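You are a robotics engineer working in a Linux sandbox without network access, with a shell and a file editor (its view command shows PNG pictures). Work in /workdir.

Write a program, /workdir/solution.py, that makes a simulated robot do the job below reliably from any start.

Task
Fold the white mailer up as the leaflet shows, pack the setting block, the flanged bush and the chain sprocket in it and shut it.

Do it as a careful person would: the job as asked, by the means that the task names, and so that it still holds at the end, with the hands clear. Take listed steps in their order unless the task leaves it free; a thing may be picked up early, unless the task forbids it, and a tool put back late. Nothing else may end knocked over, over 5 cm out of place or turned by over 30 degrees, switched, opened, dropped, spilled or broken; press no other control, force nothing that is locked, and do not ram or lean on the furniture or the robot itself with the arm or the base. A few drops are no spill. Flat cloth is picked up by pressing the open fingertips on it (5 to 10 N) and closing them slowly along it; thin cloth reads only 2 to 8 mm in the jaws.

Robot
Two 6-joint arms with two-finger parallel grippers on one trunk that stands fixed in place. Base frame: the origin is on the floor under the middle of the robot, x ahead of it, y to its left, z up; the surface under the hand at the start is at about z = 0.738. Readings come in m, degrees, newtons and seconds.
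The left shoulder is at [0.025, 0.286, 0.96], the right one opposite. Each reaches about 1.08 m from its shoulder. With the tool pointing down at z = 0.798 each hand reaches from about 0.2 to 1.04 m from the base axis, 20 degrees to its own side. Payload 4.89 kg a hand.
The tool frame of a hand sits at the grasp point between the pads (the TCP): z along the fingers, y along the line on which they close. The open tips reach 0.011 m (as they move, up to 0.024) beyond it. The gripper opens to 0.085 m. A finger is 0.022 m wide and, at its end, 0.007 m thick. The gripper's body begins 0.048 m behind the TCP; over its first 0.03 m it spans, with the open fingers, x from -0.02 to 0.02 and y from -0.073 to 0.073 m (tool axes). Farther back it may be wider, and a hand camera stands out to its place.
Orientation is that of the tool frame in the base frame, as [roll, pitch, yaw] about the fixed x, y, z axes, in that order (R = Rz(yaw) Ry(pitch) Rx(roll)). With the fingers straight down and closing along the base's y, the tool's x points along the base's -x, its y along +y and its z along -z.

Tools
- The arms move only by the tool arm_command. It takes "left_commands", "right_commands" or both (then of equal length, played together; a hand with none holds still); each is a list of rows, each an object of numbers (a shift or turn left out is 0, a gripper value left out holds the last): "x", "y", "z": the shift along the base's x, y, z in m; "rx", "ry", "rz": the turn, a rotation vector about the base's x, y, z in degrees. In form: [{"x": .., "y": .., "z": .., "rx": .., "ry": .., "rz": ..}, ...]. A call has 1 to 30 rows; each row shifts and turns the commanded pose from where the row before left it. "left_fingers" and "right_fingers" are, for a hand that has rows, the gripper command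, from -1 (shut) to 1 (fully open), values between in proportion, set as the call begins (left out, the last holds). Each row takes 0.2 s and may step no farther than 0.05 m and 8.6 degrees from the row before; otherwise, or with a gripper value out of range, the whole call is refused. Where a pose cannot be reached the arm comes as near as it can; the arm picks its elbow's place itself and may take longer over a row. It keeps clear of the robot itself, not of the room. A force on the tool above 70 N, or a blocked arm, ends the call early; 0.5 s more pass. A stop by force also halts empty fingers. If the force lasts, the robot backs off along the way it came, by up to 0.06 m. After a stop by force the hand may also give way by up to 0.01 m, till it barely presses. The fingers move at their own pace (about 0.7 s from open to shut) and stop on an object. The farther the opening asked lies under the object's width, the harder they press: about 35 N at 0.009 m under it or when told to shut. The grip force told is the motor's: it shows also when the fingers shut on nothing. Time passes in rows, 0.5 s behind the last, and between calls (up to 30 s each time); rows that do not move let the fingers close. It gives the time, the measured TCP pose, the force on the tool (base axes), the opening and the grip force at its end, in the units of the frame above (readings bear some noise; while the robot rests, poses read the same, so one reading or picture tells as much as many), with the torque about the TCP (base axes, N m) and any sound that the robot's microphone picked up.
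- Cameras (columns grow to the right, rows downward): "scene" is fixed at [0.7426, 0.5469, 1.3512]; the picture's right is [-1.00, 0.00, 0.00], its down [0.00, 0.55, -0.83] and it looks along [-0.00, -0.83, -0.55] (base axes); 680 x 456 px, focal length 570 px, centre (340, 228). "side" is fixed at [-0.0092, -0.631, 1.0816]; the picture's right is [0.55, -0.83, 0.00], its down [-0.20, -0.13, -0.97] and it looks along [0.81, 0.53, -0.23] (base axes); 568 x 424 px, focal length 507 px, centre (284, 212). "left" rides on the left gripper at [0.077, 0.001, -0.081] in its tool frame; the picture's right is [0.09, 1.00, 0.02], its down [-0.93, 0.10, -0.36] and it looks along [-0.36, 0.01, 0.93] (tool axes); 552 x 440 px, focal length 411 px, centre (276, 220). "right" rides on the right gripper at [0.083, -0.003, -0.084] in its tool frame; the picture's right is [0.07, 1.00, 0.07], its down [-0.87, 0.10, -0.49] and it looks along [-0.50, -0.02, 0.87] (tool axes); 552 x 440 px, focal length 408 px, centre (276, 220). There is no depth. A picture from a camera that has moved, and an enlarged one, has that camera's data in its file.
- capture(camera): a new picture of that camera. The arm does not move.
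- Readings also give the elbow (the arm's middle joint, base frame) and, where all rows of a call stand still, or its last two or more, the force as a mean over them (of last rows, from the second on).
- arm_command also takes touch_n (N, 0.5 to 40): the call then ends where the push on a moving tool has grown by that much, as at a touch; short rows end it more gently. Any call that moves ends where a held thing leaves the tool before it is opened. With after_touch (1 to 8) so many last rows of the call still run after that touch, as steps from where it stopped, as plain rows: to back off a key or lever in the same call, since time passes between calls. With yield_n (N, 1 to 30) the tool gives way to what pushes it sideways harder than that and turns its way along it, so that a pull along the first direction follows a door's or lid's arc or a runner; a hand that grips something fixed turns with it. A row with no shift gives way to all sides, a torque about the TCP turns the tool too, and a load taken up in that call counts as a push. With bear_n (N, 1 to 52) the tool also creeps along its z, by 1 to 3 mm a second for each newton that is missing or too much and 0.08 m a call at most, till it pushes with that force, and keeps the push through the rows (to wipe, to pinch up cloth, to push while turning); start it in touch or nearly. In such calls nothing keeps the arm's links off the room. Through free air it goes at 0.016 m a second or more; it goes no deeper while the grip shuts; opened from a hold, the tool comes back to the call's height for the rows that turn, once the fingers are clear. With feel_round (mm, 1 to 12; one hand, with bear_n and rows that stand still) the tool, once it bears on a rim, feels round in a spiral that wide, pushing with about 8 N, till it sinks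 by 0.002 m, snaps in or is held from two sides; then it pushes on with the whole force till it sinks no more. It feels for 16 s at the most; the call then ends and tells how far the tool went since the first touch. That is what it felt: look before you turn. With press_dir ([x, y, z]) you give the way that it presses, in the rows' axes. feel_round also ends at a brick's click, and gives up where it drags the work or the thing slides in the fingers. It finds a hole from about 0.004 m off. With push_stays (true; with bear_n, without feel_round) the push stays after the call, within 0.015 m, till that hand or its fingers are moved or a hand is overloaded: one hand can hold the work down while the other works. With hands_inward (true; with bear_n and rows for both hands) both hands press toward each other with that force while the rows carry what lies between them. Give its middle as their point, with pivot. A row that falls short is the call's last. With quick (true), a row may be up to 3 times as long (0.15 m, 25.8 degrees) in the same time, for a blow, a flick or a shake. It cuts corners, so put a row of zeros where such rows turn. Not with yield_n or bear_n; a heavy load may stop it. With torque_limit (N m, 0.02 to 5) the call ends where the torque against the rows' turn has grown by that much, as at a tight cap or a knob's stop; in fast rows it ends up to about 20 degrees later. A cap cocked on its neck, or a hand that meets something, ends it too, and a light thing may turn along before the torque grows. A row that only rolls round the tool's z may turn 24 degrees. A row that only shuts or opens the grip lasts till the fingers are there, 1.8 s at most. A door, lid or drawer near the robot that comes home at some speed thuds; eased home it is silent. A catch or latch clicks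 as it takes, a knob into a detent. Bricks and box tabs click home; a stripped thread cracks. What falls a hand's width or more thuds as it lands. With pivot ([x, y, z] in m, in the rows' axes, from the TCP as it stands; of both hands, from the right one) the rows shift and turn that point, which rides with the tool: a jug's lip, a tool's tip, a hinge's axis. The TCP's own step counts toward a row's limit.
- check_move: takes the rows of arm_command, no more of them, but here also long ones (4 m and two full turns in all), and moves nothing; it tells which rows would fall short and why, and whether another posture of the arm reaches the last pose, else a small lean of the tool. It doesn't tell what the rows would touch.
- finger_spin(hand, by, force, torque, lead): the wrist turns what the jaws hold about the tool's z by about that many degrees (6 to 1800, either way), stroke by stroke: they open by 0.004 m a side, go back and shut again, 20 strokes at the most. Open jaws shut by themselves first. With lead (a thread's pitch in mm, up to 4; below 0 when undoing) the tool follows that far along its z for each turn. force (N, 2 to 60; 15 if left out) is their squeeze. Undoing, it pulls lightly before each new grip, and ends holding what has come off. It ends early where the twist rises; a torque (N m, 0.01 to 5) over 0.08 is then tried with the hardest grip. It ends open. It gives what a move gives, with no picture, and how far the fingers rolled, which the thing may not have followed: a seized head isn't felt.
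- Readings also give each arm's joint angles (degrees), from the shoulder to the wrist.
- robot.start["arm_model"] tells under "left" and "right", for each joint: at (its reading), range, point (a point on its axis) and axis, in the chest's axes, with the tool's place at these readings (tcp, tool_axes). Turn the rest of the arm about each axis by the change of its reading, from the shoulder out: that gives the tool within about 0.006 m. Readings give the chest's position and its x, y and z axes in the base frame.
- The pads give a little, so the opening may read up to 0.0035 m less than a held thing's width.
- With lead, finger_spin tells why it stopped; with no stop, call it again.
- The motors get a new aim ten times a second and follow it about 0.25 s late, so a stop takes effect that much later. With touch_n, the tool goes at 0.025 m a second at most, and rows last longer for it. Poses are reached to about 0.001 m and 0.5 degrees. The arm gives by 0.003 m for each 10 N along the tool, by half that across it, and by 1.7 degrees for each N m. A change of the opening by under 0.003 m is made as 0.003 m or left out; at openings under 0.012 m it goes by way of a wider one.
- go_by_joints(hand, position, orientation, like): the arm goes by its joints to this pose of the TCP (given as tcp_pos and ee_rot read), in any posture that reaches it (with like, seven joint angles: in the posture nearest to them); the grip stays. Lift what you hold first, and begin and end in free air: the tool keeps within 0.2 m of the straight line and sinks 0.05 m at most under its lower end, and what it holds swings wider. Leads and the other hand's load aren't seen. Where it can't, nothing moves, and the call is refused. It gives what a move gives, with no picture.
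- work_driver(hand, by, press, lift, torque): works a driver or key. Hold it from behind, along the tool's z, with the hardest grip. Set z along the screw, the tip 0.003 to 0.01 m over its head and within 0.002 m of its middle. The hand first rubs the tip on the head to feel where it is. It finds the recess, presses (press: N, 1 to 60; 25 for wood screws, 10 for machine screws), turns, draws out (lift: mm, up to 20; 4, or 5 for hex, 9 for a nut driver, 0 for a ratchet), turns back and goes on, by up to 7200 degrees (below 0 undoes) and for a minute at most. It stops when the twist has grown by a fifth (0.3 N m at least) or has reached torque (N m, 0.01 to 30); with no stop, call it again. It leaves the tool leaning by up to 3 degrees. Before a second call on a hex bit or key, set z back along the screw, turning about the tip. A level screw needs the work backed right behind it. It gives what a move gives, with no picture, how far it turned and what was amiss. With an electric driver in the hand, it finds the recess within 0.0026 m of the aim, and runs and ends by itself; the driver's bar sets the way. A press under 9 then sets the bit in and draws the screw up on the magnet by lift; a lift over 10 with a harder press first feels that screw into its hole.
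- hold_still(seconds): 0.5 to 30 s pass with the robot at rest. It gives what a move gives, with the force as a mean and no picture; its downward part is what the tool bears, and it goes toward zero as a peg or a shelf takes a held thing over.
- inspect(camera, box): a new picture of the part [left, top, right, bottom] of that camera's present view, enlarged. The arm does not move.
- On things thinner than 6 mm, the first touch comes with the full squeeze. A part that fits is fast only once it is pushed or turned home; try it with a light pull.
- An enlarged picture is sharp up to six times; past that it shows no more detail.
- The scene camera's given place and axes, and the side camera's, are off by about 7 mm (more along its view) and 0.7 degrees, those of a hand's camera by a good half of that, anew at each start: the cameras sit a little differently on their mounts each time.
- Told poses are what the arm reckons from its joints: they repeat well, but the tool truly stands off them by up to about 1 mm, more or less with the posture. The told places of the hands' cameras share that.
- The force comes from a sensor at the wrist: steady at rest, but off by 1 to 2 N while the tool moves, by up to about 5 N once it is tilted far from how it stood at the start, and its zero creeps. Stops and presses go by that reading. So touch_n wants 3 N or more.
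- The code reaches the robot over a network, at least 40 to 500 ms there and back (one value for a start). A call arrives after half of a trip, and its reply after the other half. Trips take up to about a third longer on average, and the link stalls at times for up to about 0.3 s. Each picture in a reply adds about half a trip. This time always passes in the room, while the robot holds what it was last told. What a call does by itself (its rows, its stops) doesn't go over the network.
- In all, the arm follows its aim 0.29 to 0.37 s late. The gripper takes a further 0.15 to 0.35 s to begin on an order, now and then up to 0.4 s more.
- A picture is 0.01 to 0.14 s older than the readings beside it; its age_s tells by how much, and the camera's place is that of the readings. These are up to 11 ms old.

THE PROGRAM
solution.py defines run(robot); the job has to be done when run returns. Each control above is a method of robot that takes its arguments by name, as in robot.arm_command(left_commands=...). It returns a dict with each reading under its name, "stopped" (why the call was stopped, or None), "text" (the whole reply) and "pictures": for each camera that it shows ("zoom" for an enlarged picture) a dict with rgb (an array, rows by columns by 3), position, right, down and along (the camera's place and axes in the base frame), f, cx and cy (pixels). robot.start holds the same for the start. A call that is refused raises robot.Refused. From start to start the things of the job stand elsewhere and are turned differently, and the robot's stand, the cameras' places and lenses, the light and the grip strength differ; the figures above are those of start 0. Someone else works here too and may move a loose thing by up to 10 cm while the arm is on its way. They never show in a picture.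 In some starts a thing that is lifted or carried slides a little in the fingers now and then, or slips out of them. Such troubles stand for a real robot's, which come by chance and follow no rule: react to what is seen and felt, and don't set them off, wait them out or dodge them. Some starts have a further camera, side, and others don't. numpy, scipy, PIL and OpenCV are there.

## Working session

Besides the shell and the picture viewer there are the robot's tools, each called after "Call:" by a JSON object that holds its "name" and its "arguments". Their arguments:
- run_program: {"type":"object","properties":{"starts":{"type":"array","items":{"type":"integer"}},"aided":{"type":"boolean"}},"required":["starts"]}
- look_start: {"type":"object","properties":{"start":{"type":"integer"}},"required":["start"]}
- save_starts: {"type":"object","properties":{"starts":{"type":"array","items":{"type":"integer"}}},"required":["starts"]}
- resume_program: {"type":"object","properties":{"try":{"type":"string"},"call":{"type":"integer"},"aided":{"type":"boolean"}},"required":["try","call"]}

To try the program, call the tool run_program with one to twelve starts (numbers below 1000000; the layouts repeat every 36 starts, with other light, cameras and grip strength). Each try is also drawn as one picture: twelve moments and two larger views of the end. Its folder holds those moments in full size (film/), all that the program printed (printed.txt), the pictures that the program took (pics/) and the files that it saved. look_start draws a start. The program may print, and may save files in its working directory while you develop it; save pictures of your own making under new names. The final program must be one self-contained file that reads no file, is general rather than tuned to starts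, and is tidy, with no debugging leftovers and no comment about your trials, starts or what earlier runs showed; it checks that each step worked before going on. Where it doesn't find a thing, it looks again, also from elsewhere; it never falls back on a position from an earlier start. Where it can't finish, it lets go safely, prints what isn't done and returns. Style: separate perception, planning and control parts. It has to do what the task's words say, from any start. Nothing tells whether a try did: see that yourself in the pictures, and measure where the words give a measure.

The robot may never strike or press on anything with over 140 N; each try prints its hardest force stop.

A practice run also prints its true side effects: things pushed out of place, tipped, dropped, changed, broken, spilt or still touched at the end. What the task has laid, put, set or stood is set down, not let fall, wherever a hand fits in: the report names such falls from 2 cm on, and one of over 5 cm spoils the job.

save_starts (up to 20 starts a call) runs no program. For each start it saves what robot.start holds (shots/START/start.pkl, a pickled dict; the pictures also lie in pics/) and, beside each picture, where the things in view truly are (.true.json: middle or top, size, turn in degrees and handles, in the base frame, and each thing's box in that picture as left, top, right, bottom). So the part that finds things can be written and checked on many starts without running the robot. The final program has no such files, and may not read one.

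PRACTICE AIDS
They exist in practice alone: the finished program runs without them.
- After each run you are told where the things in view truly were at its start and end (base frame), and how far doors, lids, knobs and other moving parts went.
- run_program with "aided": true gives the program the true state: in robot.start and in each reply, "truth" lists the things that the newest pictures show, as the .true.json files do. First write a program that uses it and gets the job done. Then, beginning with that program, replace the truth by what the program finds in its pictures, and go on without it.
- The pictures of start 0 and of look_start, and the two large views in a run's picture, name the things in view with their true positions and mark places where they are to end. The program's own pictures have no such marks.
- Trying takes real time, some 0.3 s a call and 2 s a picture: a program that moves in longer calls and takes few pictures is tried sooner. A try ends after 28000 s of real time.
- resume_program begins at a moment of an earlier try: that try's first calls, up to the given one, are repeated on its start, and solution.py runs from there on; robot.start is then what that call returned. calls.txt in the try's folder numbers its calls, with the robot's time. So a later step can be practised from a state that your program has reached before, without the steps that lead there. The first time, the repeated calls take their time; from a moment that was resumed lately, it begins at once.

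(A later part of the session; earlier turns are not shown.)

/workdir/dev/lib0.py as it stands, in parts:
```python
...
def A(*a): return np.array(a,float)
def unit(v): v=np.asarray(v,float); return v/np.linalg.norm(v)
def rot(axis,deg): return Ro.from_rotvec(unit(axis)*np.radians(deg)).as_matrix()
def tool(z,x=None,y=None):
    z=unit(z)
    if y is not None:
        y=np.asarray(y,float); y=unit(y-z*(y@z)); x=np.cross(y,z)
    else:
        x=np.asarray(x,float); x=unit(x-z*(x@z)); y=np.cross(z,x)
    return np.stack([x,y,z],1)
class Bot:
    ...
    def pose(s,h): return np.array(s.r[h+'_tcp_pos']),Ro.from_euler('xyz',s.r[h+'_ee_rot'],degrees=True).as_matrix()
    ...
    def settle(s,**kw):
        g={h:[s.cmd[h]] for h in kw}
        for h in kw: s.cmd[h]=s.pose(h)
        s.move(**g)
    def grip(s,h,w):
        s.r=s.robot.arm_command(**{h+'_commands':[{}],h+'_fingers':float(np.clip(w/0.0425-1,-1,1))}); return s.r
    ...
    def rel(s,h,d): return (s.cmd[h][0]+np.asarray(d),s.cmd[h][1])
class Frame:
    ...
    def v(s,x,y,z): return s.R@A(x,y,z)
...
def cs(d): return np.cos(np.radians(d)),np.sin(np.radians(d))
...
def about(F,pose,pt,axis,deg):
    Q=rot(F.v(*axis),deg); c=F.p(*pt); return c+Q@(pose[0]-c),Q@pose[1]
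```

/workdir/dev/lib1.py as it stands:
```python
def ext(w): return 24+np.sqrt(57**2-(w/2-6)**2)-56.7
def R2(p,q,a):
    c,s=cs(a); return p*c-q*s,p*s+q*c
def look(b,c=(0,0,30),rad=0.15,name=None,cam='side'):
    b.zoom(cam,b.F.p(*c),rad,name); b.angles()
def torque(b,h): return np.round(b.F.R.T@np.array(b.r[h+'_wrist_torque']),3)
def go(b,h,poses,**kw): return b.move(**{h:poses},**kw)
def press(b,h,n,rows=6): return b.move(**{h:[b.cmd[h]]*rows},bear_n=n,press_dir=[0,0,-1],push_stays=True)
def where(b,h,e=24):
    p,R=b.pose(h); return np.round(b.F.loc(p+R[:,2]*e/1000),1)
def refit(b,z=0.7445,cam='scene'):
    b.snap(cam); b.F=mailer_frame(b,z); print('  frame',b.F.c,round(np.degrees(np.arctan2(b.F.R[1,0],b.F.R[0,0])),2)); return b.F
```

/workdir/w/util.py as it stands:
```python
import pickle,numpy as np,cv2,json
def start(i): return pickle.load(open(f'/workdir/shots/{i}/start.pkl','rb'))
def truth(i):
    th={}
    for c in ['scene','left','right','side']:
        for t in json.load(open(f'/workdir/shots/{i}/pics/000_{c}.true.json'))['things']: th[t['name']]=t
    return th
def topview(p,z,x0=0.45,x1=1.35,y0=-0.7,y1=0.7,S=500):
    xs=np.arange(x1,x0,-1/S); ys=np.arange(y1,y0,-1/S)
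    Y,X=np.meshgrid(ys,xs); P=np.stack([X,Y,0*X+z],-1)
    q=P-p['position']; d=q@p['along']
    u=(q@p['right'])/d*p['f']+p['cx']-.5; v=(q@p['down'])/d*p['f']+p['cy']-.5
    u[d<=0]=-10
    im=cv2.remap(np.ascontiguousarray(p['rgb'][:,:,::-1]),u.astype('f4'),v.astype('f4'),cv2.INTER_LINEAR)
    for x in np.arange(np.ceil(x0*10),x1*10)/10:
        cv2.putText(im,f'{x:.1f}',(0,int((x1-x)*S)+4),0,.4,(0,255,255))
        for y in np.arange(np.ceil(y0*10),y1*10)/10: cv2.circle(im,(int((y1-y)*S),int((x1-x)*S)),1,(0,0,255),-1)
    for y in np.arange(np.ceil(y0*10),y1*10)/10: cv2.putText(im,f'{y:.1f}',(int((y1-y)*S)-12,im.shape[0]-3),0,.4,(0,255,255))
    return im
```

Call:
{"name": "resume_program", "arguments": {"try": "012_start28", "call": 20, "aided": true}}

```text
start 28: the program ran to its end; ended at 121 s after 35 calls; force stops 0; side effects: none; picture: runs/014_start28/film.png
truly, at the start (base frame, m): white mailer middle [0.739, -0.076, 0.746], turned -87.0 degrees; setting block middle [0.897, 0.148, 0.754], turned -17.0 degrees; white mailer inside top [0.743, -0.076, 0.747], turned -87.0 degrees; flanged bush middle [0.927, -0.371, 0.754], turned -156.0 degrees; chain sprocket middle [0.758, 0.278, 0.755], turned 176.0 degrees; white mailer right inner wall middle [0.747, -0.238, 0.746], turned to 0.0 degrees (shut 90.0, open 0.0); white mailer right front ear middle [0.67, -0.182, 0.746], turned to -0.0 degrees (shut 90.0, open 0.0); white mailer right wall top middle [0.746, -0.211, 0.746], turned to -0.0 degrees (shut 90.0, open 0.0); white mailer right outer wall middle [0.744, -0.184, 0.746], turned to -0.0 degrees (shut 90.0, open 0.0); white mailer left front ear middle [0.659, 0.022, 0.746], turned to -0.0 degrees (shut 90.0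, open 0.0); white mailer left inner wall middle [0.73, 0.087, 0.746], turned to 0.0 degrees (shut 90.0, open 0.0); white mailer left wall top middle [0.731, 0.06, 0.746], turned to -0.0 degrees (shut 90.0, open 0.0); white mailer right back ear middle [0.819, -0.174, 0.746], turned to 0.0 degrees (shut 90.0, open 0.0); white mailer left outer wall middle [0.733, 0.032, 0.746], turned to -0.0 degrees (shut 90.0, open 0.0); white mailer front wall middle [0.663, -0.08, 0.746], turned to 0.0 degrees (shut 90.0, open 0.0); white mailer left back ear middle [0.808, 0.03, 0.746], turned to 0.0 degrees (shut 90.0, open 0.0)
truly, at the end (base frame, m): white mailer middle [0.669, -0.061, 0.746], turned -99.0 degrees; setting block middle [0.897, 0.148, 0.754], turned -17.0 degrees; white mailer inside top [0.673, -0.062, 0.748], turned -99.0 degrees; flanged bush middle [0.927, -0.371, 0.754], turned -156.0 degrees; chain sprocket middle [0.758, 0.278, 0.755], turned 176.0 degrees; white mailer front wall middle [0.615, -0.053, 0.77], turned to 84.1 degrees (shut 90.0, open 0.0); white mailer right front ear middle [0.6, -0.154, 0.769], turned to -1.1 degrees (shut 90.0, open 0.0); white mailer right outer wall middle [0.652, -0.168, 0.746], turned to 0.0 degrees (shut 90.0, open 0.0); white mailer right wall top middle [0.648, -0.196, 0.746], turned to 0.0 degrees (shut 90.0, open 0.0); white mailer left front ear middle [0.631, 0.048, 0.769], turned to -1.1 degrees (shut 90.0, open 0.0); white mailer back wall middle [0.744, -0.073, 0.746], turned to -0.0 degrees (shut 90.0, open 0.0); white mailer right inner wall middle [0.644, -0.222, 0.746], turned to -0.0 degrees (shut 90.0, open 0.0); white mailer right back ear middle [0.727, -0.173, 0.746], turned to 0.1 degrees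 (shut 90.0, open 0.0); white mailer left outer wall middle [0.685, 0.046, 0.746], turned to 0.0 degrees (shut 90.0, open 0.0); white mailer left wall top middle [0.689, 0.073, 0.746], turned to 0.0 degrees (shut 90.0, open 0.0); white mailer left back ear middle [0.758, 0.028, 0.746], turned to 0.1 degrees (shut 90.0, open 0.0)
truly, parts that move: white mailer right inner wall turns from 90 (shut) to 0 (open) degrees: 0 at the start, 0 to 0 on the way, -0 at the end; white mailer right front ear turns from 90 (shut) to 0 (open) degrees: -0 at the start, -9.2 to 0.3 on the way, -1.1 at the end; white mailer right wall top turns from 90 (shut) to 0 (open) degrees: -0 at the start, -0 to -0 on the way, 0 at the end; white mailer right outer wall turns from 90 (shut) to 0 (open) degrees: -0 at the start, -0 to 0.2 on the way, 0 at the end; white mailer left front ear turns from 90 (shut) to 0 (open) degrees: -0 at the start, -9.2 to -0 on the way, -1.1 at the end; white mailer left inner wall turns from 90 (shut) to 0 (open) degrees: 0 at the start, 0 to 0 on the way, 0 at the end; white mailer left wall top turns from 90 (shut) to 0 (open) degrees: -0 at the start, -0 to -0 on the way, 0 at the end; white mailer right back ear turns from 90 (shut) to 0 (open) degrees: 0 at the start, 0 to 0.1 on the way, 0.1 at the end
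 [0.1 0.1 0. ] F [-0.2  0.3  0.8] | r: e [ 0.2 -2.2 -1.8] F [-1.1 -1.2  9.5]
125 T [ 0.176 -0.226  0.29 ]
  ANG fw=126 ([0.668, -0.062, 0.746], -99.0, 0)
t 38.2  | l: e [0.1 0.1 0. ] F [-0.3 -0.   0.2] | r: e [ 0.4 -1.9 -2.3] F [-0.2 -1.6  7.9]
135 T [ 0.217 -0.159  0.39 ]
  ANG fw=136 lfe=-2 rfe=-2 ([0.669, -0.062, 0.746], -99.0, 0)
t 39.6  | l: e [0.1 0.  0. ] F [-0.7  0.3 -0.3] | r: e [ 0.3 -2.3 -2. ] F [-0.8 -2.2  8.8]
140 T [ 0.242 -0.195  0.34 ]
  ANG fw=140 lfe=-7 rfe=-7 ([0.669, -0.062, 0.746], -99.0, 0)
t 40.9  | l: e [0.1 0.  0. ] F [-0.6  0.3 -0.6] | r: e [ 0.2 -2.2 -2.2] F [-1.1 -1.9  8.5]
140 T [ 0.233 -0.136  0.24 ]
  ANG fw=141 lfe=-9 rfe=-9 ([0.669, -0.062, 0.746], -99.0, 0)
t 72.9  | l: e [0.1 0.  0. ] F [-0.6  0.7 -0.1] | r: e [ 0.2 -2.2 -2.4] F [-0.9 -1.8  7.7]
140 T [ 0.299 -0.167  0.3  ]
  ANG fw=141 lfe=-9 rfe=-9 ([0.669, -0.062, 0.746], -99.0, 0)
t 105.2  | l: e [ 0.  -0.1  0. ] F [-0.7  0.4 -0.3] | r: e [ 0.3 -1.1 -2.2] F [0.1 0.  9.5]
120 T [ 0.06  -0.062  0.12 ]
  ANG fw=122 lfe=-1 rfe=-1 ([0.669, -0.061, 0.746], -99.0, 0)
t 106.9  | l: e [ 0.  -0.1  0.1] F [0.1 0.  0.2] | r: e [ 0.2 -1.  -1. ] F [ 0.6  0.3 13.4]
100 T [-0.076 -0.032  0.1  ]
  ANG fw=101 lfe=-1 rfe=-1 ([0.668, -0.061, 0.746], -99.0, 0)
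t 108.5  | l: e [ 0.1 -0.1  0.1] F [-0.   0.1  0.2] | r: e [ 0.1 -1.3 -0.4] F [ 1.6  0.3 13.4]
90 T [-0.002  0.01   0.12 ]
  ANG fw=91 lfe=-1 rfe=-1 ([0.668, -0.061, 0.746], -99.0, 0)
t 109.9  | l: e [0.1 0.  0.1] F [-0.6  0.7 -0.4] | r: e [ 0.2 -1.5 -0.2] F [ 1.7  0.9 13.8]
85 T [ 0.052 -0.012  0.08 ]
  ANG fw=86 lfe=-1 rfe=-1 ([0.668, -0.061, 0.746], -99.0, 0)
t 111.2  | l: e [ 0.  -0.2  0.1] F [-0.5  0.1 -0.3] | r: e [ 0.1 -2.  -0. ] F [-0.1  0.2 14. ]
80 T [0.002 0.051 0.08 ]
  ANG fw=80 lfe=-1 rfe=-1 ([0.668, -0.061, 0.746], -99.0, 0)
t 114.2  | l: e [-0.1  0.1  0. ] F [-1.6  0.4  0.4] | r: e [ 0.1 -1.6 -2.2] F [-1.8 -2.3 10.1]
140 T [ 0.155 -0.219  0.35 ]
  ANG fw=140 lfe=-7 rfe=-7 ([0.67, -0.061, 0.746], -99.0, 0)
t 117.0  | l: e [ 0.1 -0.1  0.1] F [-0.4 -0.4  0.4] | r: e [ 0.3 -0.8 -0.6] F [ 2.8  0.9 13.8]
90 T [0.071 0.132 0.11 ]
  ANG fw=90 lfe=-1 rfe=-1 ([0.669, -0.061, 0.746], -99.0, 0)
t 118.3  | l: e [ 0.  -0.1  0.1] F [-0.5 -0.1  0.4] | r: e [ 0.3 -0.8 -0.2] F [ 0.8  0.3 14.1]
85 T [ 0.059 -0.122  0.07 ]
  ANG fw=85 lfe=-1 rfe=-1 ([0.669, -0.061, 0.746], -99.0, 0)
t 121.2  | l: e [-0.   0.3 -0.2] F [-0.2  0.1 -0.1] | r: e [-0.3 -1.3 -6.8] F [-0.4  0.3 -0.1]
  ANG fw=84 lfe=-1 rfe=-1 ([0.669, -0.061, 0.746], -99.0, 0)
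```

```bash
cd /workdir; python3 - <<'E'
import sys; sys.path.insert(0,'w')
from util import *
s=start(28)
m=s['arm_model']
print(m.keys()); 
for h in ('left','right'):
    print(h,m[h].keys() if isinstance(m[h],dict) else len(m[h]))
    print(m[h])
E
cat >> dev/lib1.py <<'E'
def at(F,c,z,x=None,y=None,off=(0,0,24)):
    R=F.R@tool(z,x,y); return F.p(*c)-R@A(*off)/1000,R
def tilt(az,t):
    c,s=cs(t); ca,sa=cs(az); return A(-s*ca,-s*sa,-c)
def travel(b,h,pose,**kw):
    b.r=b.robot.go_by_joints(hand=h,position=[float(v) for v in pose[0]],orientation=[float(v) for v in Ro.from_matrix(pose[1]).as_euler('xyz',degrees=True)],**kw); b.cmd[h]=b.pose(h); print('travel',b.r['time_s'],b.r[h+'_joint angles'])
E
cat > dev/e3.py <<'E'
def run(robot):
    b=Bot(robot)
    F=refit(b)
    R=lambda y,z,t=0,x=0:at(F,(x,y,z),tilt(90,t),x=(0,1,0),off=(-11,0,24))
    go(b,'right',[b.rel('right',A(0,0,0.08))],rf=-1)
    p,Q=b.cmd['right']
    go(b,'right',[at(F,(60,60,170),tilt(90,0),x=(1,0,0)),R(200,120),R(252,20)]); print(b.r['right_joint angles'])
    L=lambda z:at(F,(0,-5,z),tilt(-90,35),x=(0,-1,0),off=(11,0,11))
    go(b,'left',[L(120),L(15)]); b.settle(left=1); print(b.r['left_joint angles'])
    press(b,'left',25)
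    b.settle(right=1)
    go(b,'right',[R(252,5)]); go(b,'right',[R(252,-5)],step=0.001,touch_n=3); z0=where(b,'right')[2]; print('z0',z0)
    z=z0+1.2
    go(b,'right',[R(252,z)]); b.settle(right=1)
    go(b,'right',[R(235,z)],step=0.001,touch_n=4); y0=where(b,'right')[1]-11; print('y0',y0)
    look(b,(0,120,60),0.22,'a')
    def arc(a):
        r=(y0-51.5)-min(a,60)*0.2; c,s=cs(a); return R(51.5+r*c,z+r*s,t=np.interp(a,[15,80],[0,40]))
    for a0,a1 in ((0,3),(3,8),(8,20),(20,40),(40,60),(60,80)):
        go(b,'right',[arc(a) for a in np.linspace(a0,a1,6)[1:]]); look(b,(0,120,60),0.22,'a%d'%a1)
E
cat dev/lib0.py dev/lib1.py dev/e3.py > solution.py
```

```text
dict_keys(['left', 'right'])
left dict_keys(['at', 'range', 'point', 'axis', 'slides', 'tcp', 'tool_axes'])
{'at': [10.04, 2.86, 0.0, 105.3, 108.15, 89.96, 10.06], 'range': [[-170.0, 170.0], [-95.0, 112.0], [0.0, 0.0], [2.0, 164.0], [-66.0, 273.0], [-170.0, 170.0], [-175.0, 175.0]], 'point': [[0.06, 0.42, 0.0], [0.0359, 0.2841, 0.0], [0.0359, 0.2841, 0.0], [0.0797, 0.4094, 0.4245], [0.4464, 0.3445, 0.3023], [0.4243, 0.2194, 0.3023], [0.5227, 0.2019, 0.2023]], 'axis': [[0.0, 0.0, -1.0], [0.1743, 0.9847, 0.0], [0.0, 0.0, 0.0], [0.1743, 0.9847, 0.0], [-0.1743, -0.9847, 0.0], [0.9847, -0.1743, -0.0002], [0.0003, 0.0006, 1.0]], 'slides': [False, False, False, False, False, False, False], 'tcp': [0.5227, 0.2018, 0.0602], 'tool_axes': [[-1.0, -0.0004, 0.0003], [-0.0004, 1.0, -0.0006], [-0.0003, -0.0006, -1.0]]}
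right dict_keys(['at', 'range', 'point', 'axis', 'slides', 'tcp', 'tool_axes'])
{'at': [-7.27, 11.0, 0.0, 94.98, 106.04, 89.99, -7.31], 'range': [[-170.0, 170.0], [-95.0, 112.0], [0.0, 0.0], [2.0, 164.0], [-66.0, 273.0], [-170.0, 170.0], [-175.0, 175.0]], 'point': [[0.06, -0.42, 0.0], [0.0775, -0.2831, 0.0], [0.0775, -0.2831, 0.0], [0.1413, -0.4233, 0.4172], [0.5151, -0.471, 0.3093], [0.5312, -0.3451, 0.3093], [0.6305, -0.3577, 0.2094]], 'axis': [[0.0, 0.0, 1.0], [0.1266, 0.992, 0.0], [0.0, 0.0, 0.0], [0.1266, 0.992, 0.0], [-0.1266, -0.992, 0.0], [-0.992, 0.1266, -0.001], [0.001, 0.0, -1.0]], 'slides': [False, False, False, False, False, False, False], 'tcp': [0.6307, -0.3577, 0.0673], 'tool_axes': [[-1.0, -0.0007, -0.001], [-0.0007, 1.0, 0.0], [0.001, 0.0, -1.0]]}
```

Call:
{"name": "resume_program", "arguments": {"try": "014_start28", "call": 35, "aided": true}}

```text
start 28: the program ran to its end; ended at 136 s after 26 calls; force stops 0; side effects: spares box front is still touched; spares box left inner is still touched; picture: runs/015_start28/film.png
truly, at the start (base frame, m): white mailer middle [0.739, -0.076, 0.746], turned -87.0 degrees; setting block middle [0.897, 0.148, 0.754], turned -17.0 degrees; white mailer inside top [0.743, -0.076, 0.747], turned -87.0 degrees; flanged bush middle [0.927, -0.371, 0.754], turned -156.0 degrees; chain sprocket middle [0.758, 0.278, 0.755], turned 176.0 degrees; white mailer right inner wall middle [0.747, -0.238, 0.746], turned to 0.0 degrees (shut 90.0, open 0.0); white mailer right front ear middle [0.67, -0.182, 0.746], turned to -0.0 degrees (shut 90.0, open 0.0); white mailer right wall top middle [0.746, -0.211, 0.746], turned to -0.0 degrees (shut 90.0, open 0.0); white mailer right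 outer wall middle [0.744, -0.184, 0.746], turned to -0.0 degrees (shut 90.0, open 0.0); white mailer left front ear middle [0.659, 0.022, 0.746], turned to -0.0 degrees (shut 90.0, open 0.0); white mailer left inner wall middle [0.73, 0.087, 0.746], turned to 0.0 degrees (shut 90.0, open 0.0); white mailer left wall top middle [0.731, 0.06, 0.746], turned to -0.0 degrees (shut 90.0, open 0.0); white mailer right back ear middle [0.819, -0.174, 0.746], turned to 0.0 degrees (shut 90.0, open 0.0); white mailer left outer wall middle [0.733, 0.032, 0.746], turned to -0.0 degrees (shut 90.0, open 0.0); white mailer front wall middle [0.663, -0.08, 0.746], turned to 0.0 degrees (shut 90.0, open 0.0); white mailer left back ear middle [0.808, 0.03, 0.746], turned to 0.0 degrees (shut 90.0, open 0.0)
truly, at the end (base frame, m): white mailer middle [0.8, -0.034, 0.844], turned -9.0 degrees; setting block middle [0.798, 0.214, 0.754], turned -45.0 degrees; white mailer inside top [0.801, -0.03, 0.845], turned -9.0 degrees; flanged bush middle [0.927, -0.371, 0.754], turned -156.0 degrees; chain sprocket middle [0.758, 0.278, 0.755], turned 176.0 degrees; white mailer front wall middle [0.804, -0.086, 0.876], turned to 78.8 degrees (shut 90.0, open 0.0); white mailer right front ear middle [0.897, -0.102, 0.835], turned to -1.4 degrees (shut 90.0, open 0.0); white mailer right outer wall middle [0.898, -0.05, 0.803], turned to 0.9 degrees (shut 90.0, open 0.0); white mailer left inner wall middle [0.666, -0.019, 0.857], turned to -66.6 degrees (shut 90.0, open 0.0); white mailer right wall top middle [0.924, -0.054, 0.793], turned to 3.7 degrees (shut 90.0, open 0.0); white mailer left wall top middle [0.672, -0.016, 0.881], turned to -22.4 degrees (shut 90.0, open 0.0); white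 mailer left outer wall middle [0.7, -0.018, 0.879], turned to -17.0 degrees (shut 90.0, open 0.0); white mailer left front ear middle [0.711, -0.071, 0.914], turned to -1.4 degrees (shut 90.0, open 0.0); white mailer right inner wall middle [0.949, -0.058, 0.785], turned to 1.3 degrees (shut 90.0, open 0.0); white mailer back wall middle [0.807, 0.041, 0.831], turned to -0.3 degrees (shut 90.0, open 0.0); white mailer right back ear middle [0.899, 0.024, 0.792], turned to 1.1 degrees (shut 90.0, open 0.0)
truly, parts that move: white mailer right inner wall turns from 90 (shut) to 0 (open) degrees: 0 at the start, 0 to 10.1 on the way, 1.3 at the end; white mailer right front ear turns from 90 (shut) to 0 (open) degrees: -0 at the start, -9.2 to 0.3 on the way, -1.4 at the end; white mailer right wall top turns from 90 (shut) to 0 (open) degrees: -0 at the start, -0 to 13.6 on the way, 3.7 at the end; white mailer right outer wall turns from 90 (shut) to 0 (open) degrees: -0 at the start, -0 to 2.9 on the way, 0.9 at the end; white mailer left front ear turns from 90 (shut) to 0 (open) degrees: -0 at the start, -9.2 to -0 on the way, -1.4 at the end; white mailer left inner wall turns from 90 (shut) to 0 (open) degrees: 0 at the start, -66.6 to 0 on the way, -66.6 at the end; white mailer left wall top turns from 90 (shut) to 0 (open) degrees: -0 at the start, -22.4 to 0.1 on the way, -22.4 at the end; white mailer right back ear turns from 90 (shut) to 0 (open) degrees: 0 at the start, 0 to 1.1 on the way, 1.1 at the end
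5 -15.6] F [-2.6 -2.8 23.6] | r: e [-1.2 -1.  11. ] F [-1.2 -4.3 23.6]
t 118.9  | l: e [ -0.1   0.4 -15.6] F [-3.  -1.4 24.6] | r: e [-0.9 -0.6 10.1] F [ -1.1 -11.4  39.7]
t 119.8  | l: e [ -0.1   0.4 -15.6] F [-2.5 -1.7 24.9] | r: e [-1.5  1.4 11.4] F [-2.  -5.8 41.4]
t 122.2 stopped in row 9 (right hand): the force on the tool changed by as muc | l: e [ -0.    0.5 -15.6] F [-3.3 -4.1 26.5] | r: e [0. 0. 0.] F [ 0.3 -2.9  4.3]
z0 8.7
t 124.2  | l: e [ -0.    0.5 -15.6] F [-3.6 -4.6 26.6] | r: e [-0.1  0.6 -0.7] F [ 0.2 -2.1  3.1]
t 125.3  | l: e [ -0.    0.5 -15.6] F [-3.3 -5.4 27. ] | r: e [ 0.8 -1.2 -0.4] F [-0.2 -0.7  0.9]
t 126.7 stopped in row 4 (right hand): the force on the tool changed by as muc | l: e [ -0.    0.5 -15.6] F [-3.6 -4.8 26.7] | r: e [0. 0. 0.] F [-0.7 -0.3  1.6]
y0 250.2
  ANG fw=90 lbe=1 lfe=-1 low=1 rbe=1 rfe=-2 riw=6 row=3 ([0.895, -0.045, 0.748], -9.0, 1)
t 128.6  | l: e [ -0.    0.5 -15.6] F [-3.1 -4.7 26.4] | r: e [-0.2 -0.7 -0.5] F [-0.2 -1.1 -0.4]
  ANG fw=88 lbe=1 lfe=-1 low=1 rbe=1 rfe=-1 riw=3 row=3 ([0.894, -0.045, 0.756], -9.0, 3)
t 130.4  | l: e [ -0.    0.5 -15.6] F [-3.2 -4.3 26.1] | r: e [ 0.6 -0.3 -1. ] F [-0.6 -0.4 -0.6]
  ANG fw=84 lbe=1 lfe=-1 low=1 rbe=1 rfe=-1 riw=1 row=1 ([0.892, -0.045, 0.77], -9.0, 6)
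t 132.2  right hand out of reach, approached as far as the arm can: row 5 (row 5: joint 3 at its end (1 is at the shoulder); short by 0.008 m and 2.0 degrees) | l: e [ -0.    0.5 -15.6] F [-3.4 -4.8 26.9] | r: e [ 1.1  0.2 -8.8] F [-0.6  0.4 -0.1]
  ANG fw=78 lbe=1 lfe=-1 low=1 rbe=1 rfe=-1 riw=1 row=1 ([0.88, -0.045, 0.796], -9.0, 12)
t 133.3  right hand out of reach, approached as far as the arm can: row 1 (row 1: joint 3 at its end (1 is at the shoulder); short by 0.006 m and 2.0 degrees) | l: e [ -0.    0.5 -15.6] F [-3.2 -4.5 26.8] | r: e [  1.8  28.3 -55.6] F [ 0.  -0.3 -0.7]
  ANG fw=77 lbe=1 lfe=-1 low=1 rbe=1 rfe=-1 riw=1 row=1 ([0.875, -0.045, 0.802], -9.0, 14)
t 134.4  right hand out of reach, approached as far as the arm can: row 2 (row 2: joint 3 at its end (1 is at the shoulder); short by 0.011 m and 3.0 degrees) | l: e [ -0.    0.5 -15.6] F [-3.3 -4.6 26.5] | r: e [  3.   66.9 -82.5] F [-1.  -0.2 -0.5]
  ANG fw=75 lbe=1 lfe=-1 low=1 rbe=1 rfe=-1 riw=1 row=1 ([0.864, -0.045, 0.81], -9.0, 16)
t 136.2  | l: e [  0.5  -0.7 -15.6] F [-3.  -9.4 25. ] | r: e [  3.   66.4 -82.8] F [-1.6  2.  -0.9]
  ANG fw=79 lfe=-1 liw=-66 low=-17 lwt=-22 rbe=1 rfe=-1 riw=1 row=1 rwt=4 ([0.8, -0.034, 0.844], -9.0, 25)
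```

```bash
cd /workdir; head -12 runs/015_start28/printed.txt | cut -c1-260
```

```text
  frame [ 0.669  -0.0618  0.7445] -98.94
t 104.8  | l: e [-0.   0.3 -0.2] F [-1.   0.  -0.3] | r: e [-0.1  0.9 -4.6] F [-2.1 -2.8  0. ]
t 110.5  | l: e [ 0.  -0.9  0.8] F [-0.8 -0.6  0.3] | r: e [-1.5 -1.4 11. ] F [  0.9 -12.2  25.4]
[11.7, 83.2, 0.0, 2.5, 86.2, 89.6, -159.5]
t 114.5  | l: e [-0.  -0.2  0.6] F [-0.2 -1.1  1.2] | r: e [-1.3 -1.1 11. ] F [-0.2 -7.4 25.3]
t 116.2  | l: e [ 0.   0.3 -0.5] F [-0.1 -1.6  0.8] | r: e [-1.3 -1.  11. ] F [-0.1 -7.4 25.4]
[32.7, 50.2, 0.0, 93.2, 176.2, 103.8, 20.1]
t 118.1  | l: e [ -0.1   0.5 -15.6] F [-2.6 -2.8 23.6] | r: e [-1.2 -1.  11. ] F [-1.2 -4.3 23.6]
t 118.9  | l: e [ -0.1   0.4 -15.6] F [-3.  -1.4 24.6] | r: e [-0.9 -0.6 10.1] F [ -1.1 -11.4  39.7]
t 119.8  | l: e [ -0.1   0.4 -15.6] F [-2.5 -1.7 24.9] | r: e [-1.5  1.4 11.4] F [-2.  -5.8 41.4]
t 122.2 stopped in row 9 (right hand): the force on the tool changed by as muc | l: e [ -0.    0.5 -15.6] F [-3.3 -4.1 26.5] | r: e [0. 0. 0.] F [ 0.3 -2.9  4.3]
z0 8.7
```

View /workdir/runs/015_start28/film.png

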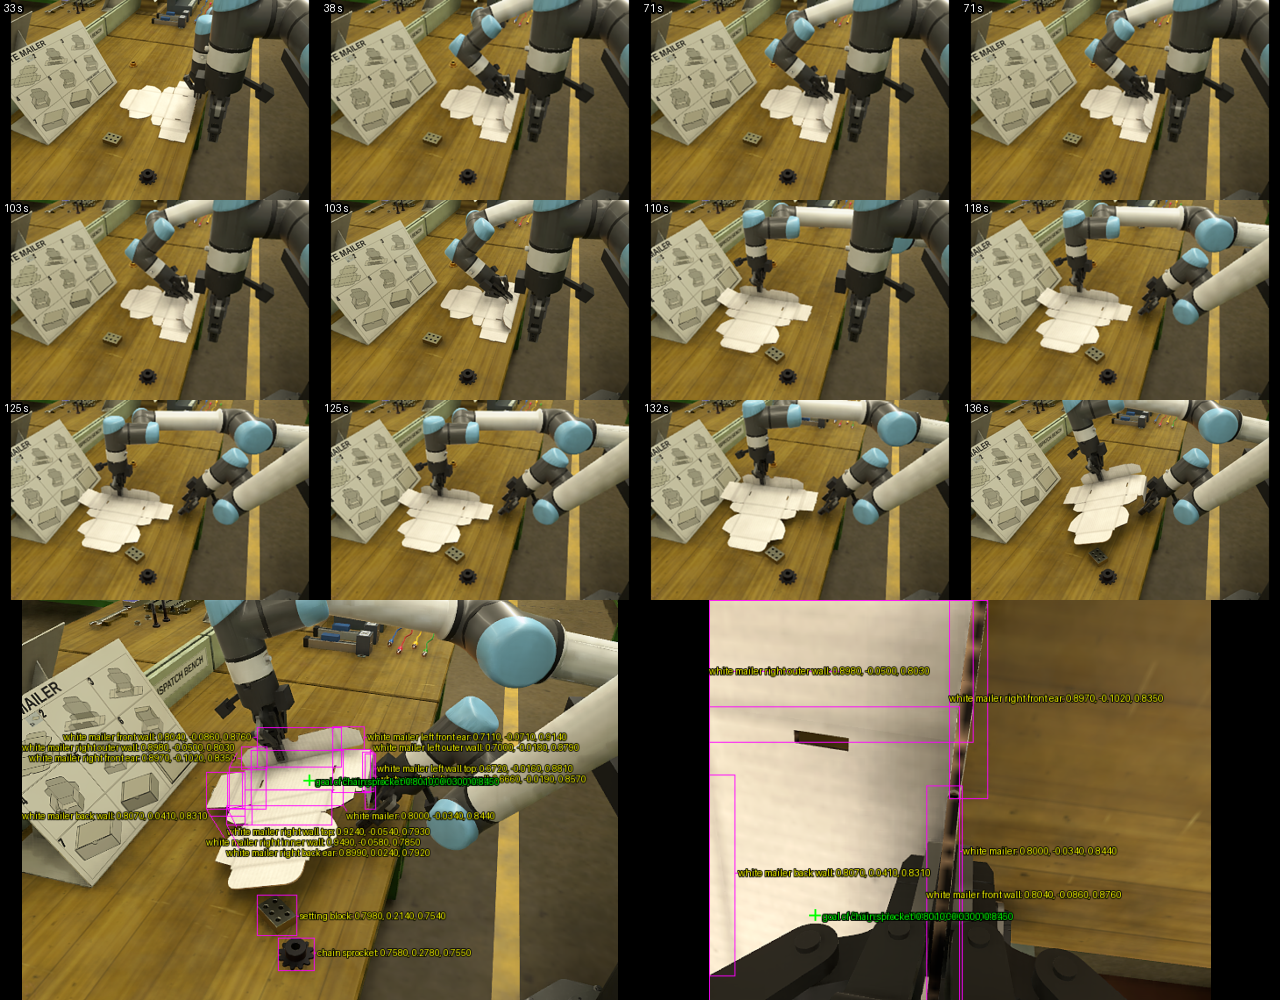

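```bash
cd /workdir; tail -6 runs/014_start28/calls.txt; cat >> dev/lib1.py <<'E'
class Arm:
    def __init__(s,model,chest):
        use=[0,1,3,4,5,6]
        s.q0=np.radians(np.array(model['at'])[use]); s.lim=np.radians(np.array(model['range'])[use])
        s.pt=np.array(model['point'])[use]+chest; s.ax=np.array([unit(model['axis'][i]) for i in use])
        s.tcp=np.array(model['tcp'])+chest; s.R0=np.array(model['tool_axes']).T
    def fk(s,q):
        R=np.eye(3); t=np.zeros(3); P=[]; W=[]
        for p,a,d in zip(s.pt,s.ax,q-s.q0):
            P.append(R@p+t); W.append(R@a)
            Q=cv2.Rodrigues(a*d)[0]; t=t+R@(p-Q@p); R=R@Q
        return R@s.tcp+t,R@s.R0,np.array(P),np.array(W)
    def ik(s,pose,q,n=40):
        q=q.copy()
        for _ in range(n):
            p,R,P,W=s.fk(q); e=np.r_[pose[0]-p,0.3*cv2.Rodrigues(pose[1]@R.T)[0].ravel()]
            if np.linalg.norm(e)<2e-4: return q,True
            J=np.vstack([np.cross(W,p-P).T,0.3*W.T]); d=J.T@np.linalg.solve(J@J.T+1e-5*np.eye(6),e)
            q+=d/max(1,np.abs(d).max()/0.3)
        return q,False
def joints(b,h): return np.radians(np.array(b.r[h+'_joint angles'])[[0,1,3,4,5,6]])
E
cat > dev/e3.py <<'E'
def run(robot):
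    b=Bot(robot)
    F=refit(b)
    p0=b.cmd['right']; p0=(p0[0]+A(0,0,0.003),p0[1])
    P=[about(F,p0,(0,0,0),(0,0,1),-a) for a in range(0,71,7)]
    go(b,'right',[(p+F.v(0,1,0)*0.09*min(1,i/4),Q) for i,(p,Q) in enumerate(P)])
    b.grip('right',0.03)
    go(b,'right',[b.rel('right',A(0,0,0.10))])
    F=refit(b)
    R=lambda y,z,t=0,x=0:at(F,(x,y,z),tilt(90,t),x=(0,1,0),off=(-11,0,24))
    go(b,'right',[at(F,(60,60,170),tilt(90,0),x=(-1,0,0)),R(200,120),R(252,20)],rf=-1); print(b.r['right_joint angles'])
    L=lambda z:at(F,(0,-5,z),tilt(-90,35),x=(0,-1,0),off=(11,0,11))
    go(b,'left',[L(120),L(15)]); b.settle(left=1); print(b.r['left_joint angles'])
    press(b,'left',25)
    b.settle(right=1)
    go(b,'right',[R(252,5)]); go(b,'right',[R(252,-5)],step=0.001,touch_n=3); z0=where(b,'right')[2]; print('z0',z0)
    z=z0+1.2
    go(b,'right',[R(252,z)]); b.settle(right=1)
    go(b,'right',[R(235,z)],step=0.001,touch_n=4); y0=where(b,'right')[1]-11; print('y0',y0)
    look(b,(0,120,60),0.22,'a')
    def arc(a):
        r=(y0-51.5)-min(a,60)*0.2; c,s=cs(a); return R(51.5+r*c,z+r*s,t=np.interp(a,[15,80],[0,40]))
    for a0,a1 in ((0,3),(3,8),(8,20),(20,40),(40,60),(60,80)):
        go(b,'right',[arc(a) for a in np.linspace(a0,a1,6)[1:]]); look(b,(0,120,60),0.22,'a%d'%a1)
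E
cat dev/lib0.py dev/lib1.py dev/e3.py > solution.py
```

```text
50 117.0 s inspect
51 118.3 s arm_command
52 118.4 s inspect
53 120.1 s arm_command
54 121.2 s arm_command
55 121.2 s inspect
```

Call:
{"name": "resume_program", "arguments": {"try": "014_start28", "call": 52, "aided": true}}

```text
start 28: the program ran to its end; ended at 160 s after 30 calls; force stops 0; side effects: spares box is still touched; picture: runs/016_start28/film.png
truly, at the start (base frame, m): white mailer middle [0.739, -0.076, 0.746], turned -87.0 degrees; setting block middle [0.897, 0.148, 0.754], turned -17.0 degrees; white mailer inside top [0.743, -0.076, 0.747], turned -87.0 degrees; flanged bush middle [0.927, -0.371, 0.754], turned -156.0 degrees; chain sprocket middle [0.758, 0.278, 0.755], turned 176.0 degrees; white mailer right inner wall middle [0.747, -0.238, 0.746], turned to 0.0 degrees (shut 90.0, open 0.0); white mailer right front ear middle [0.67, -0.182, 0.746], turned to -0.0 degrees (shut 90.0, open 0.0); white mailer right wall top middle [0.746, -0.211, 0.746], turned to -0.0 degrees (shut 90.0, open 0.0); white mailer right outer wall middle [0.744, -0.184, 0.746], turned to -0.0 degrees (shut 90.0, open 0.0); white mailer left front ear middle [0.659, 0.022, 0.746], turned to -0.0 degrees (shut 90.0, open 0.0); white mailer left inner wall middle [0.73, 0.087, 0.746], turned to 0.0 degrees (shut 90.0, open 0.0); white mailer left wall top middle [0.731, 0.06, 0.746], turned to -0.0 degrees (shut 90.0, open 0.0); white mailer right back ear middle [0.819, -0.174, 0.746], turned to 0.0 degrees (shut 90.0, open 0.0); white mailer left outer wall middle [0.733, 0.032, 0.746], turned to -0.0 degrees (shut 90.0, open 0.0); white mailer front wall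 middle [0.663, -0.08, 0.746], turned to 0.0 degrees (shut 90.0, open 0.0); white mailer left back ear middle [0.808, 0.03, 0.746], turned to 0.0 degrees (shut 90.0, open 0.0)
truly, at the end (base frame, m): white mailer middle [0.757, -0.075, 0.746], turned -168.0 degrees; setting block middle [0.897, 0.148, 0.754], turned -17.0 degrees; white mailer inside top [0.758, -0.079, 0.747], turned -168.0 degrees; flanged bush middle [0.927, -0.371, 0.754], turned -156.0 degrees; chain sprocket middle [0.758, 0.278, 0.755], turned 176.0 degrees; white mailer front wall middle [0.746, -0.022, 0.77], turned to 84.0 degrees (shut 90.0, open 0.0); white mailer back wall middle [0.772, -0.149, 0.746], turned to -0.0 degrees (shut 90.0, open 0.0); white mailer left outer wall middle [0.863, -0.053, 0.746], turned to 0.0 degrees (shut 90.0, open 0.0); white mailer right outer wall middle [0.651, -0.097, 0.746], turned to 0.0 degrees (shut 90.0, open 0.0); white mailer left front ear middle [0.846, -0.001, 0.769], turned to -1.1 degrees (shut 90.0, open 0.0); white mailer right front ear middle [0.646, -0.042, 0.769], turned to -1.1 degrees (shut 90.0, open 0.0); white mailer left back ear middle [0.872, -0.127, 0.746], turned to 0.1 degrees (shut 90.0, open 0.0); white mailer right back ear middle [0.672, -0.168, 0.746], turned to 0.1 degrees (shut 90.0, open 0.0); white mailer left wall top middle [0.89, -0.048, 0.746], turned to 0.0 degrees (shut 90.0, open 0.0); white mailer right wall top middle [0.624, -0.102, 0.746], turned to 0.0 degrees (shut 90.0, open 0.0); white mailer lid middle [0.787, -0.222, 0.746], turned to 0.0 degrees (shut 90.0, open 0.0)
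truly, parts that move: white mailer right inner wall turns from 90 (shut) to 0 (open) degrees: 0 at the start, 0 to 0 on the way, -0 at the end; white mailer right front ear turns from 90 (shut) to 0 (open) degrees: -0 at the start, -9.2 to -0 on the way, -1.1 at the end; white mailer right wall top turns from 90 (shut) to 0 (open) degrees: -0 at the start, -0 to -0 on the way, 0 at the end; white mailer right outer wall turns from 90 (shut) to 0 (open) degrees: -0 at the start, -0 to -0 on the way, 0 at the end; white mailer left front ear turns from 90 (shut) to 0 (open) degrees: -0 at the start, -9.2 to -0 on the way, -1.1 at the end; white mailer left inner wall turns from 90 (shut) to 0 (open) degrees: 0 at the start, 0 to 0 on the way, 0 at the end; white mailer left wall top turns from 90 (shut) to 0 (open) degrees: -0 at the start, -0 to -0 on the way, 0 at the end; white mailer right back ear turns from 90 (shut) to 0 (open) degrees: 0 at the start, 0 to 0.1 on the way, 0.1 at the end
11.6, 89.8, 175.5]
t 135.8  | l: e [-0.6 -0.   0.4] F [ 2.  -2.  -0.7] | r: e [  59.7 -204.1  143.3] F [-0.1 -0.1  0.3]
t 136.6  | l: e [-0.9 -0.5  0.8] F [ 2.7 -1.4 -0.8] | r: e [  59.6 -204.1  143.3] F [ 0.4 -0.4  0.5]
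[17.9, 56.2, 0.0, 74.3, 149.4, 60.2, -55.5]
t 138.5  | l: e [ -0.5  -0.6 -12.9] F [ 7.9 -4.5 24.4] | r: e [  60.2 -204.4  143.8] F [ 0.3 -0.3  0.4]
t 139.4  right hand out of reach, approached as far as the arm can: row 1 (row 1: joint 6 at its end (1 is at the shoulder); short by 0.015 m and 6.0 degrees) | l: e [ -0.5  -0.6 -12.9] F [ 7.8 -4.4 24.2] | r: e [  58.8 -201.2  142.3] F [ 0.1 -0.3 -0.1]
t 141.1  | l: e [ -0.5  -0.6 -12.9] F [ 7.7 -4.5 24.7] | r: e [  58.3 -200.5  141.8] F [ 0.  -0.8  0.5]
t 143.7  | l: e [ -0.5  -0.5 -12.9] F [ 7.1 -4.4 24.1] | r: e [  58.6 -200.5  141.9] F [-0.3 -0.6  0.3]
z0 136.9
t 145.4  | l: e [ -0.6  -0.4 -12.9] F [ 6.7 -3.8 23.8] | r: e [  58.8 -200.2  141.2] F [-0.2 -0.9  0.1]
t 146.2  right hand out of reach, approached as far as the arm can: row 1 (row 1: joint 6 at its end (1 is at the shoulder); short by 0.015 m and 6.0 degrees) | l: e [ -0.6  -0.4 -12.9] F [ 7.5 -4.4 24.2] | r: e [  58.3 -197.7  140.4] F [-0.  -0.2 -0.1]
t 150.5  | l: e [ -0.7  -0.4 -12.9] F [ 7.  -4.2 23.9] | r: e [  58.2 -196.1  140.2] F [-0.  -0.2 -0.1]
y0 38.6
  ANG fw=84 lfe=-1 rfe=-1 ([0.757, -0.075, 0.746], -168.0, 0)
t 151.5  right hand out of reach, approached as far as the arm can: row 1 (row 1: joint 6 at its end (1 is at the shoulder); short by 0.031 m and 1.0 degrees) | l: e [ -0.7  -0.4 -12.9] F [ 6.7 -3.9 24.3] | r: e [ 58.3   0.9 141.1] F [-0.5 -0.3  0.1]
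  ANG fw=84 lfe=-1 rfe=-1 ([0.757, -0.075, 0.746], -168.0, 0)
t 153.3  | l: e [ -0.7  -0.4 -12.9] F [ 6.9 -3.9 24.1] | r: e [ 58.2   1.2 141. ] F [-0.6 -0.7  0.5]
  ANG fw=84 lfe=-1 rfe=-1 ([0.757, -0.075, 0.746], -168.0, 0)
t 155.1  | l: e [ -0.7  -0.4 -12.9] F [ 7.  -4.2 24.2] | r: e [ 57.7   1.3 140.7] F [-0.2 -0.4  0.7]
  ANG fw=84 lfe=-1 rfe=-1 ([0.757, -0.075, 0.746], -168.0, 0)
t 156.8  | l: e [ -0.8  -0.4 -12.9] F [ 6.6 -4.6 24.4] | r: e [ 58.    1.2 141.6] F [ 0.1 -0.3  0.5]
  ANG fw=84 lfe=-1 rfe=-1 ([0.757, -0.075, 0.746], -168.0, 0)
t 158.6  | l: e [ -0.8  -0.4 -12.9] F [ 6.9 -4.7 24.4] | r: e [ 58.    1.3 141.4] F [-0.1 -0.8  0.9]
  ANG fw=84 lfe=-1 rfe=-1 ([0.757, -0.075, 0.746], -168.0, 0)
t 160.3  | l: e [ -0.8  -0.4 -12.9] F [ 6.4 -4.2 24.1] | r: e [ 58.2   1.5 141.2] F [-1.1 -0.7  0.4]
  ANG fw=84 lfe=-1 rfe=-1 ([0.757, -0.075, 0.746], -168.0, 0)
```

```bash
cd /workdir; cat >> dev/lib1.py <<'E'
def arm(b,h):
    if not hasattr(b,'arms'):
        m=b.robot.start.get('arm_model') or pickle.load(open('/workdir/shots/28/start.pkl','rb'))['arm_model']
        b.arms={k:Arm(m[k],A(0,0,0.96)) for k in m}
    return b.arms[h]
def solve(a,pose):
    p0,R0,_,_=a.fk(a.q0); z=pose[1][:,2]; ax=np.cross(R0[:,2],z); ang=np.degrees(np.arctan2(np.linalg.norm(ax),R0[:,2]@z)); q=a.q0
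    for u in (0.34,0.67,1):
        q,ok=a.ik((p0+(pose[0]-p0)*u,(rot(ax,ang*u) if ang>.01 else np.eye(3))@R0),q)
    R=a.fk(q)[1]; q=q.copy(); q[5]+=np.sign(a.ax[5]@R0[:,2])*np.arctan2(R[:,1]@pose[1][:,0],R[:,0]@pose[1][:,0])
    q,ok=a.ik(pose,q); q[5]=(q[5]+np.pi)%(2*np.pi)-np.pi
    return q,ok
def fly(b,h,pose,**kw):
    a=arm(b,h); q1,ok=solve(a,pose); q0=joints(b,h); p0=b.cmd[h][0]
    assert ok and (q1>a.lim[:,0]).all() and (q1<a.lim[:,1]).all(),(ok,np.degrees(q1))
    n=int(np.degrees(np.abs(q1-q0)).max()/15)+1
    P=[(p0+(pose[0]-p0)*i/n,a.fk(q0+(q1-q0)*i/n)[1]) for i in range(1,n)]+[pose]
    go(b,h,P,step=0.04,turn=8,**kw); print('  fly',h,np.round(np.degrees(q1)))
_go=go
def go(b,h,poses,**kw):
    r=_go(b,h,poses,**kw); assert 'out of reach' not in r['text'],r['text'][:300]
    return r
E
python3 - <<'E'
import re
s=open('/workdir/dev/e3.py').read()
i=s.index("    p0=b.cmd"); j=s.index("    R=lambda")
s=s[:i]+s[j:]
s=s.replace("go(b,'right',[at(F,(60,60,170),tilt(90,0),x=(-1,0,0)),R(200,120),R(252,20)],rf=-1); print(b.r['right_joint angles'])","fly(b,'right',R(200,140),rf=-1); go(b,'right',[R(252,20)])")
s=s.replace("go(b,'left',[L(120),L(15)])","fly(b,'left',L(120)); go(b,'left',[L(15)])")
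open('/workdir/dev/e3.py','w').write(s)
E
sed -n 52,60p runs/016_start28/calls.txt; cat dev/lib0.py dev/lib1.py dev/e3.py > solution.py
python3 - <<'E'
exec(open('/workdir/solution.py').read())
m=pickle.load(open('/workdir/shots/28/start.pkl','rb'))['arm_model']
a=Arm(m['right'],A(0,0,.96))
print(a.fk(np.radians([11.7, 83.2, 2.5, 86.2, 89.6, -159.5]))[:2])
F=Frame([.757,-.075,.7445],-168)
q,ok=solve(a,at(F,(0,252,20),tilt(90,0),x=(0,1,0))); print(np.degrees(q),ok)
q,ok=solve(a,at(F,(0,60,40),tilt(90,40),x=(0,1,0))); print(np.degrees(q),ok)
for h,y in (('right',-.3),('right',-.1),('right',0.1),('right',.25)):
    print(y,[max([x for x in np.arange(.7,1.2,.01) if solve(a,(A(x,y,z),tool((0,0,-1),x=(-1,0,0))))[1]]).round(2) for z in (.76,.85,1.0)])
E
```

```text
52 118.4 s inspect
53 118.5 s capture
54 121.4 s arm_command
55 123.1 s arm_command
56 124.5 s arm_command
57 124.6 s capture
58 130.5 s arm_command
59 131.3 s arm_command
60 135.8 s arm_command
(array([ 0.9285, -0.1016,  0.7986]), array([[ 0.9882, -0.1529,  0.0071],
       [-0.153 , -0.9882,  0.0085],
       [ 0.0057, -0.0095, -0.9999]]))
[  -2.7253   47.9414   75.1758  123.1209   89.9972 -104.7252] True
[  -1.1554   49.8346   75.579   114.6029   51.2481 -106.9676] True
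-0.3 [np.float64(0.97), np.float64(0.96), np.float64(0.92)]
-0.1 [np.float64(0.92), np.float64(0.91), np.float64(0.87)]
0.1 [np.float64(0.82), np.float64(0.81), np.float64(0.76)]Traceback (most recent call last):
  File "<stdin>", line 9, in <module>
ValueError: max() iterable argument is empty
```

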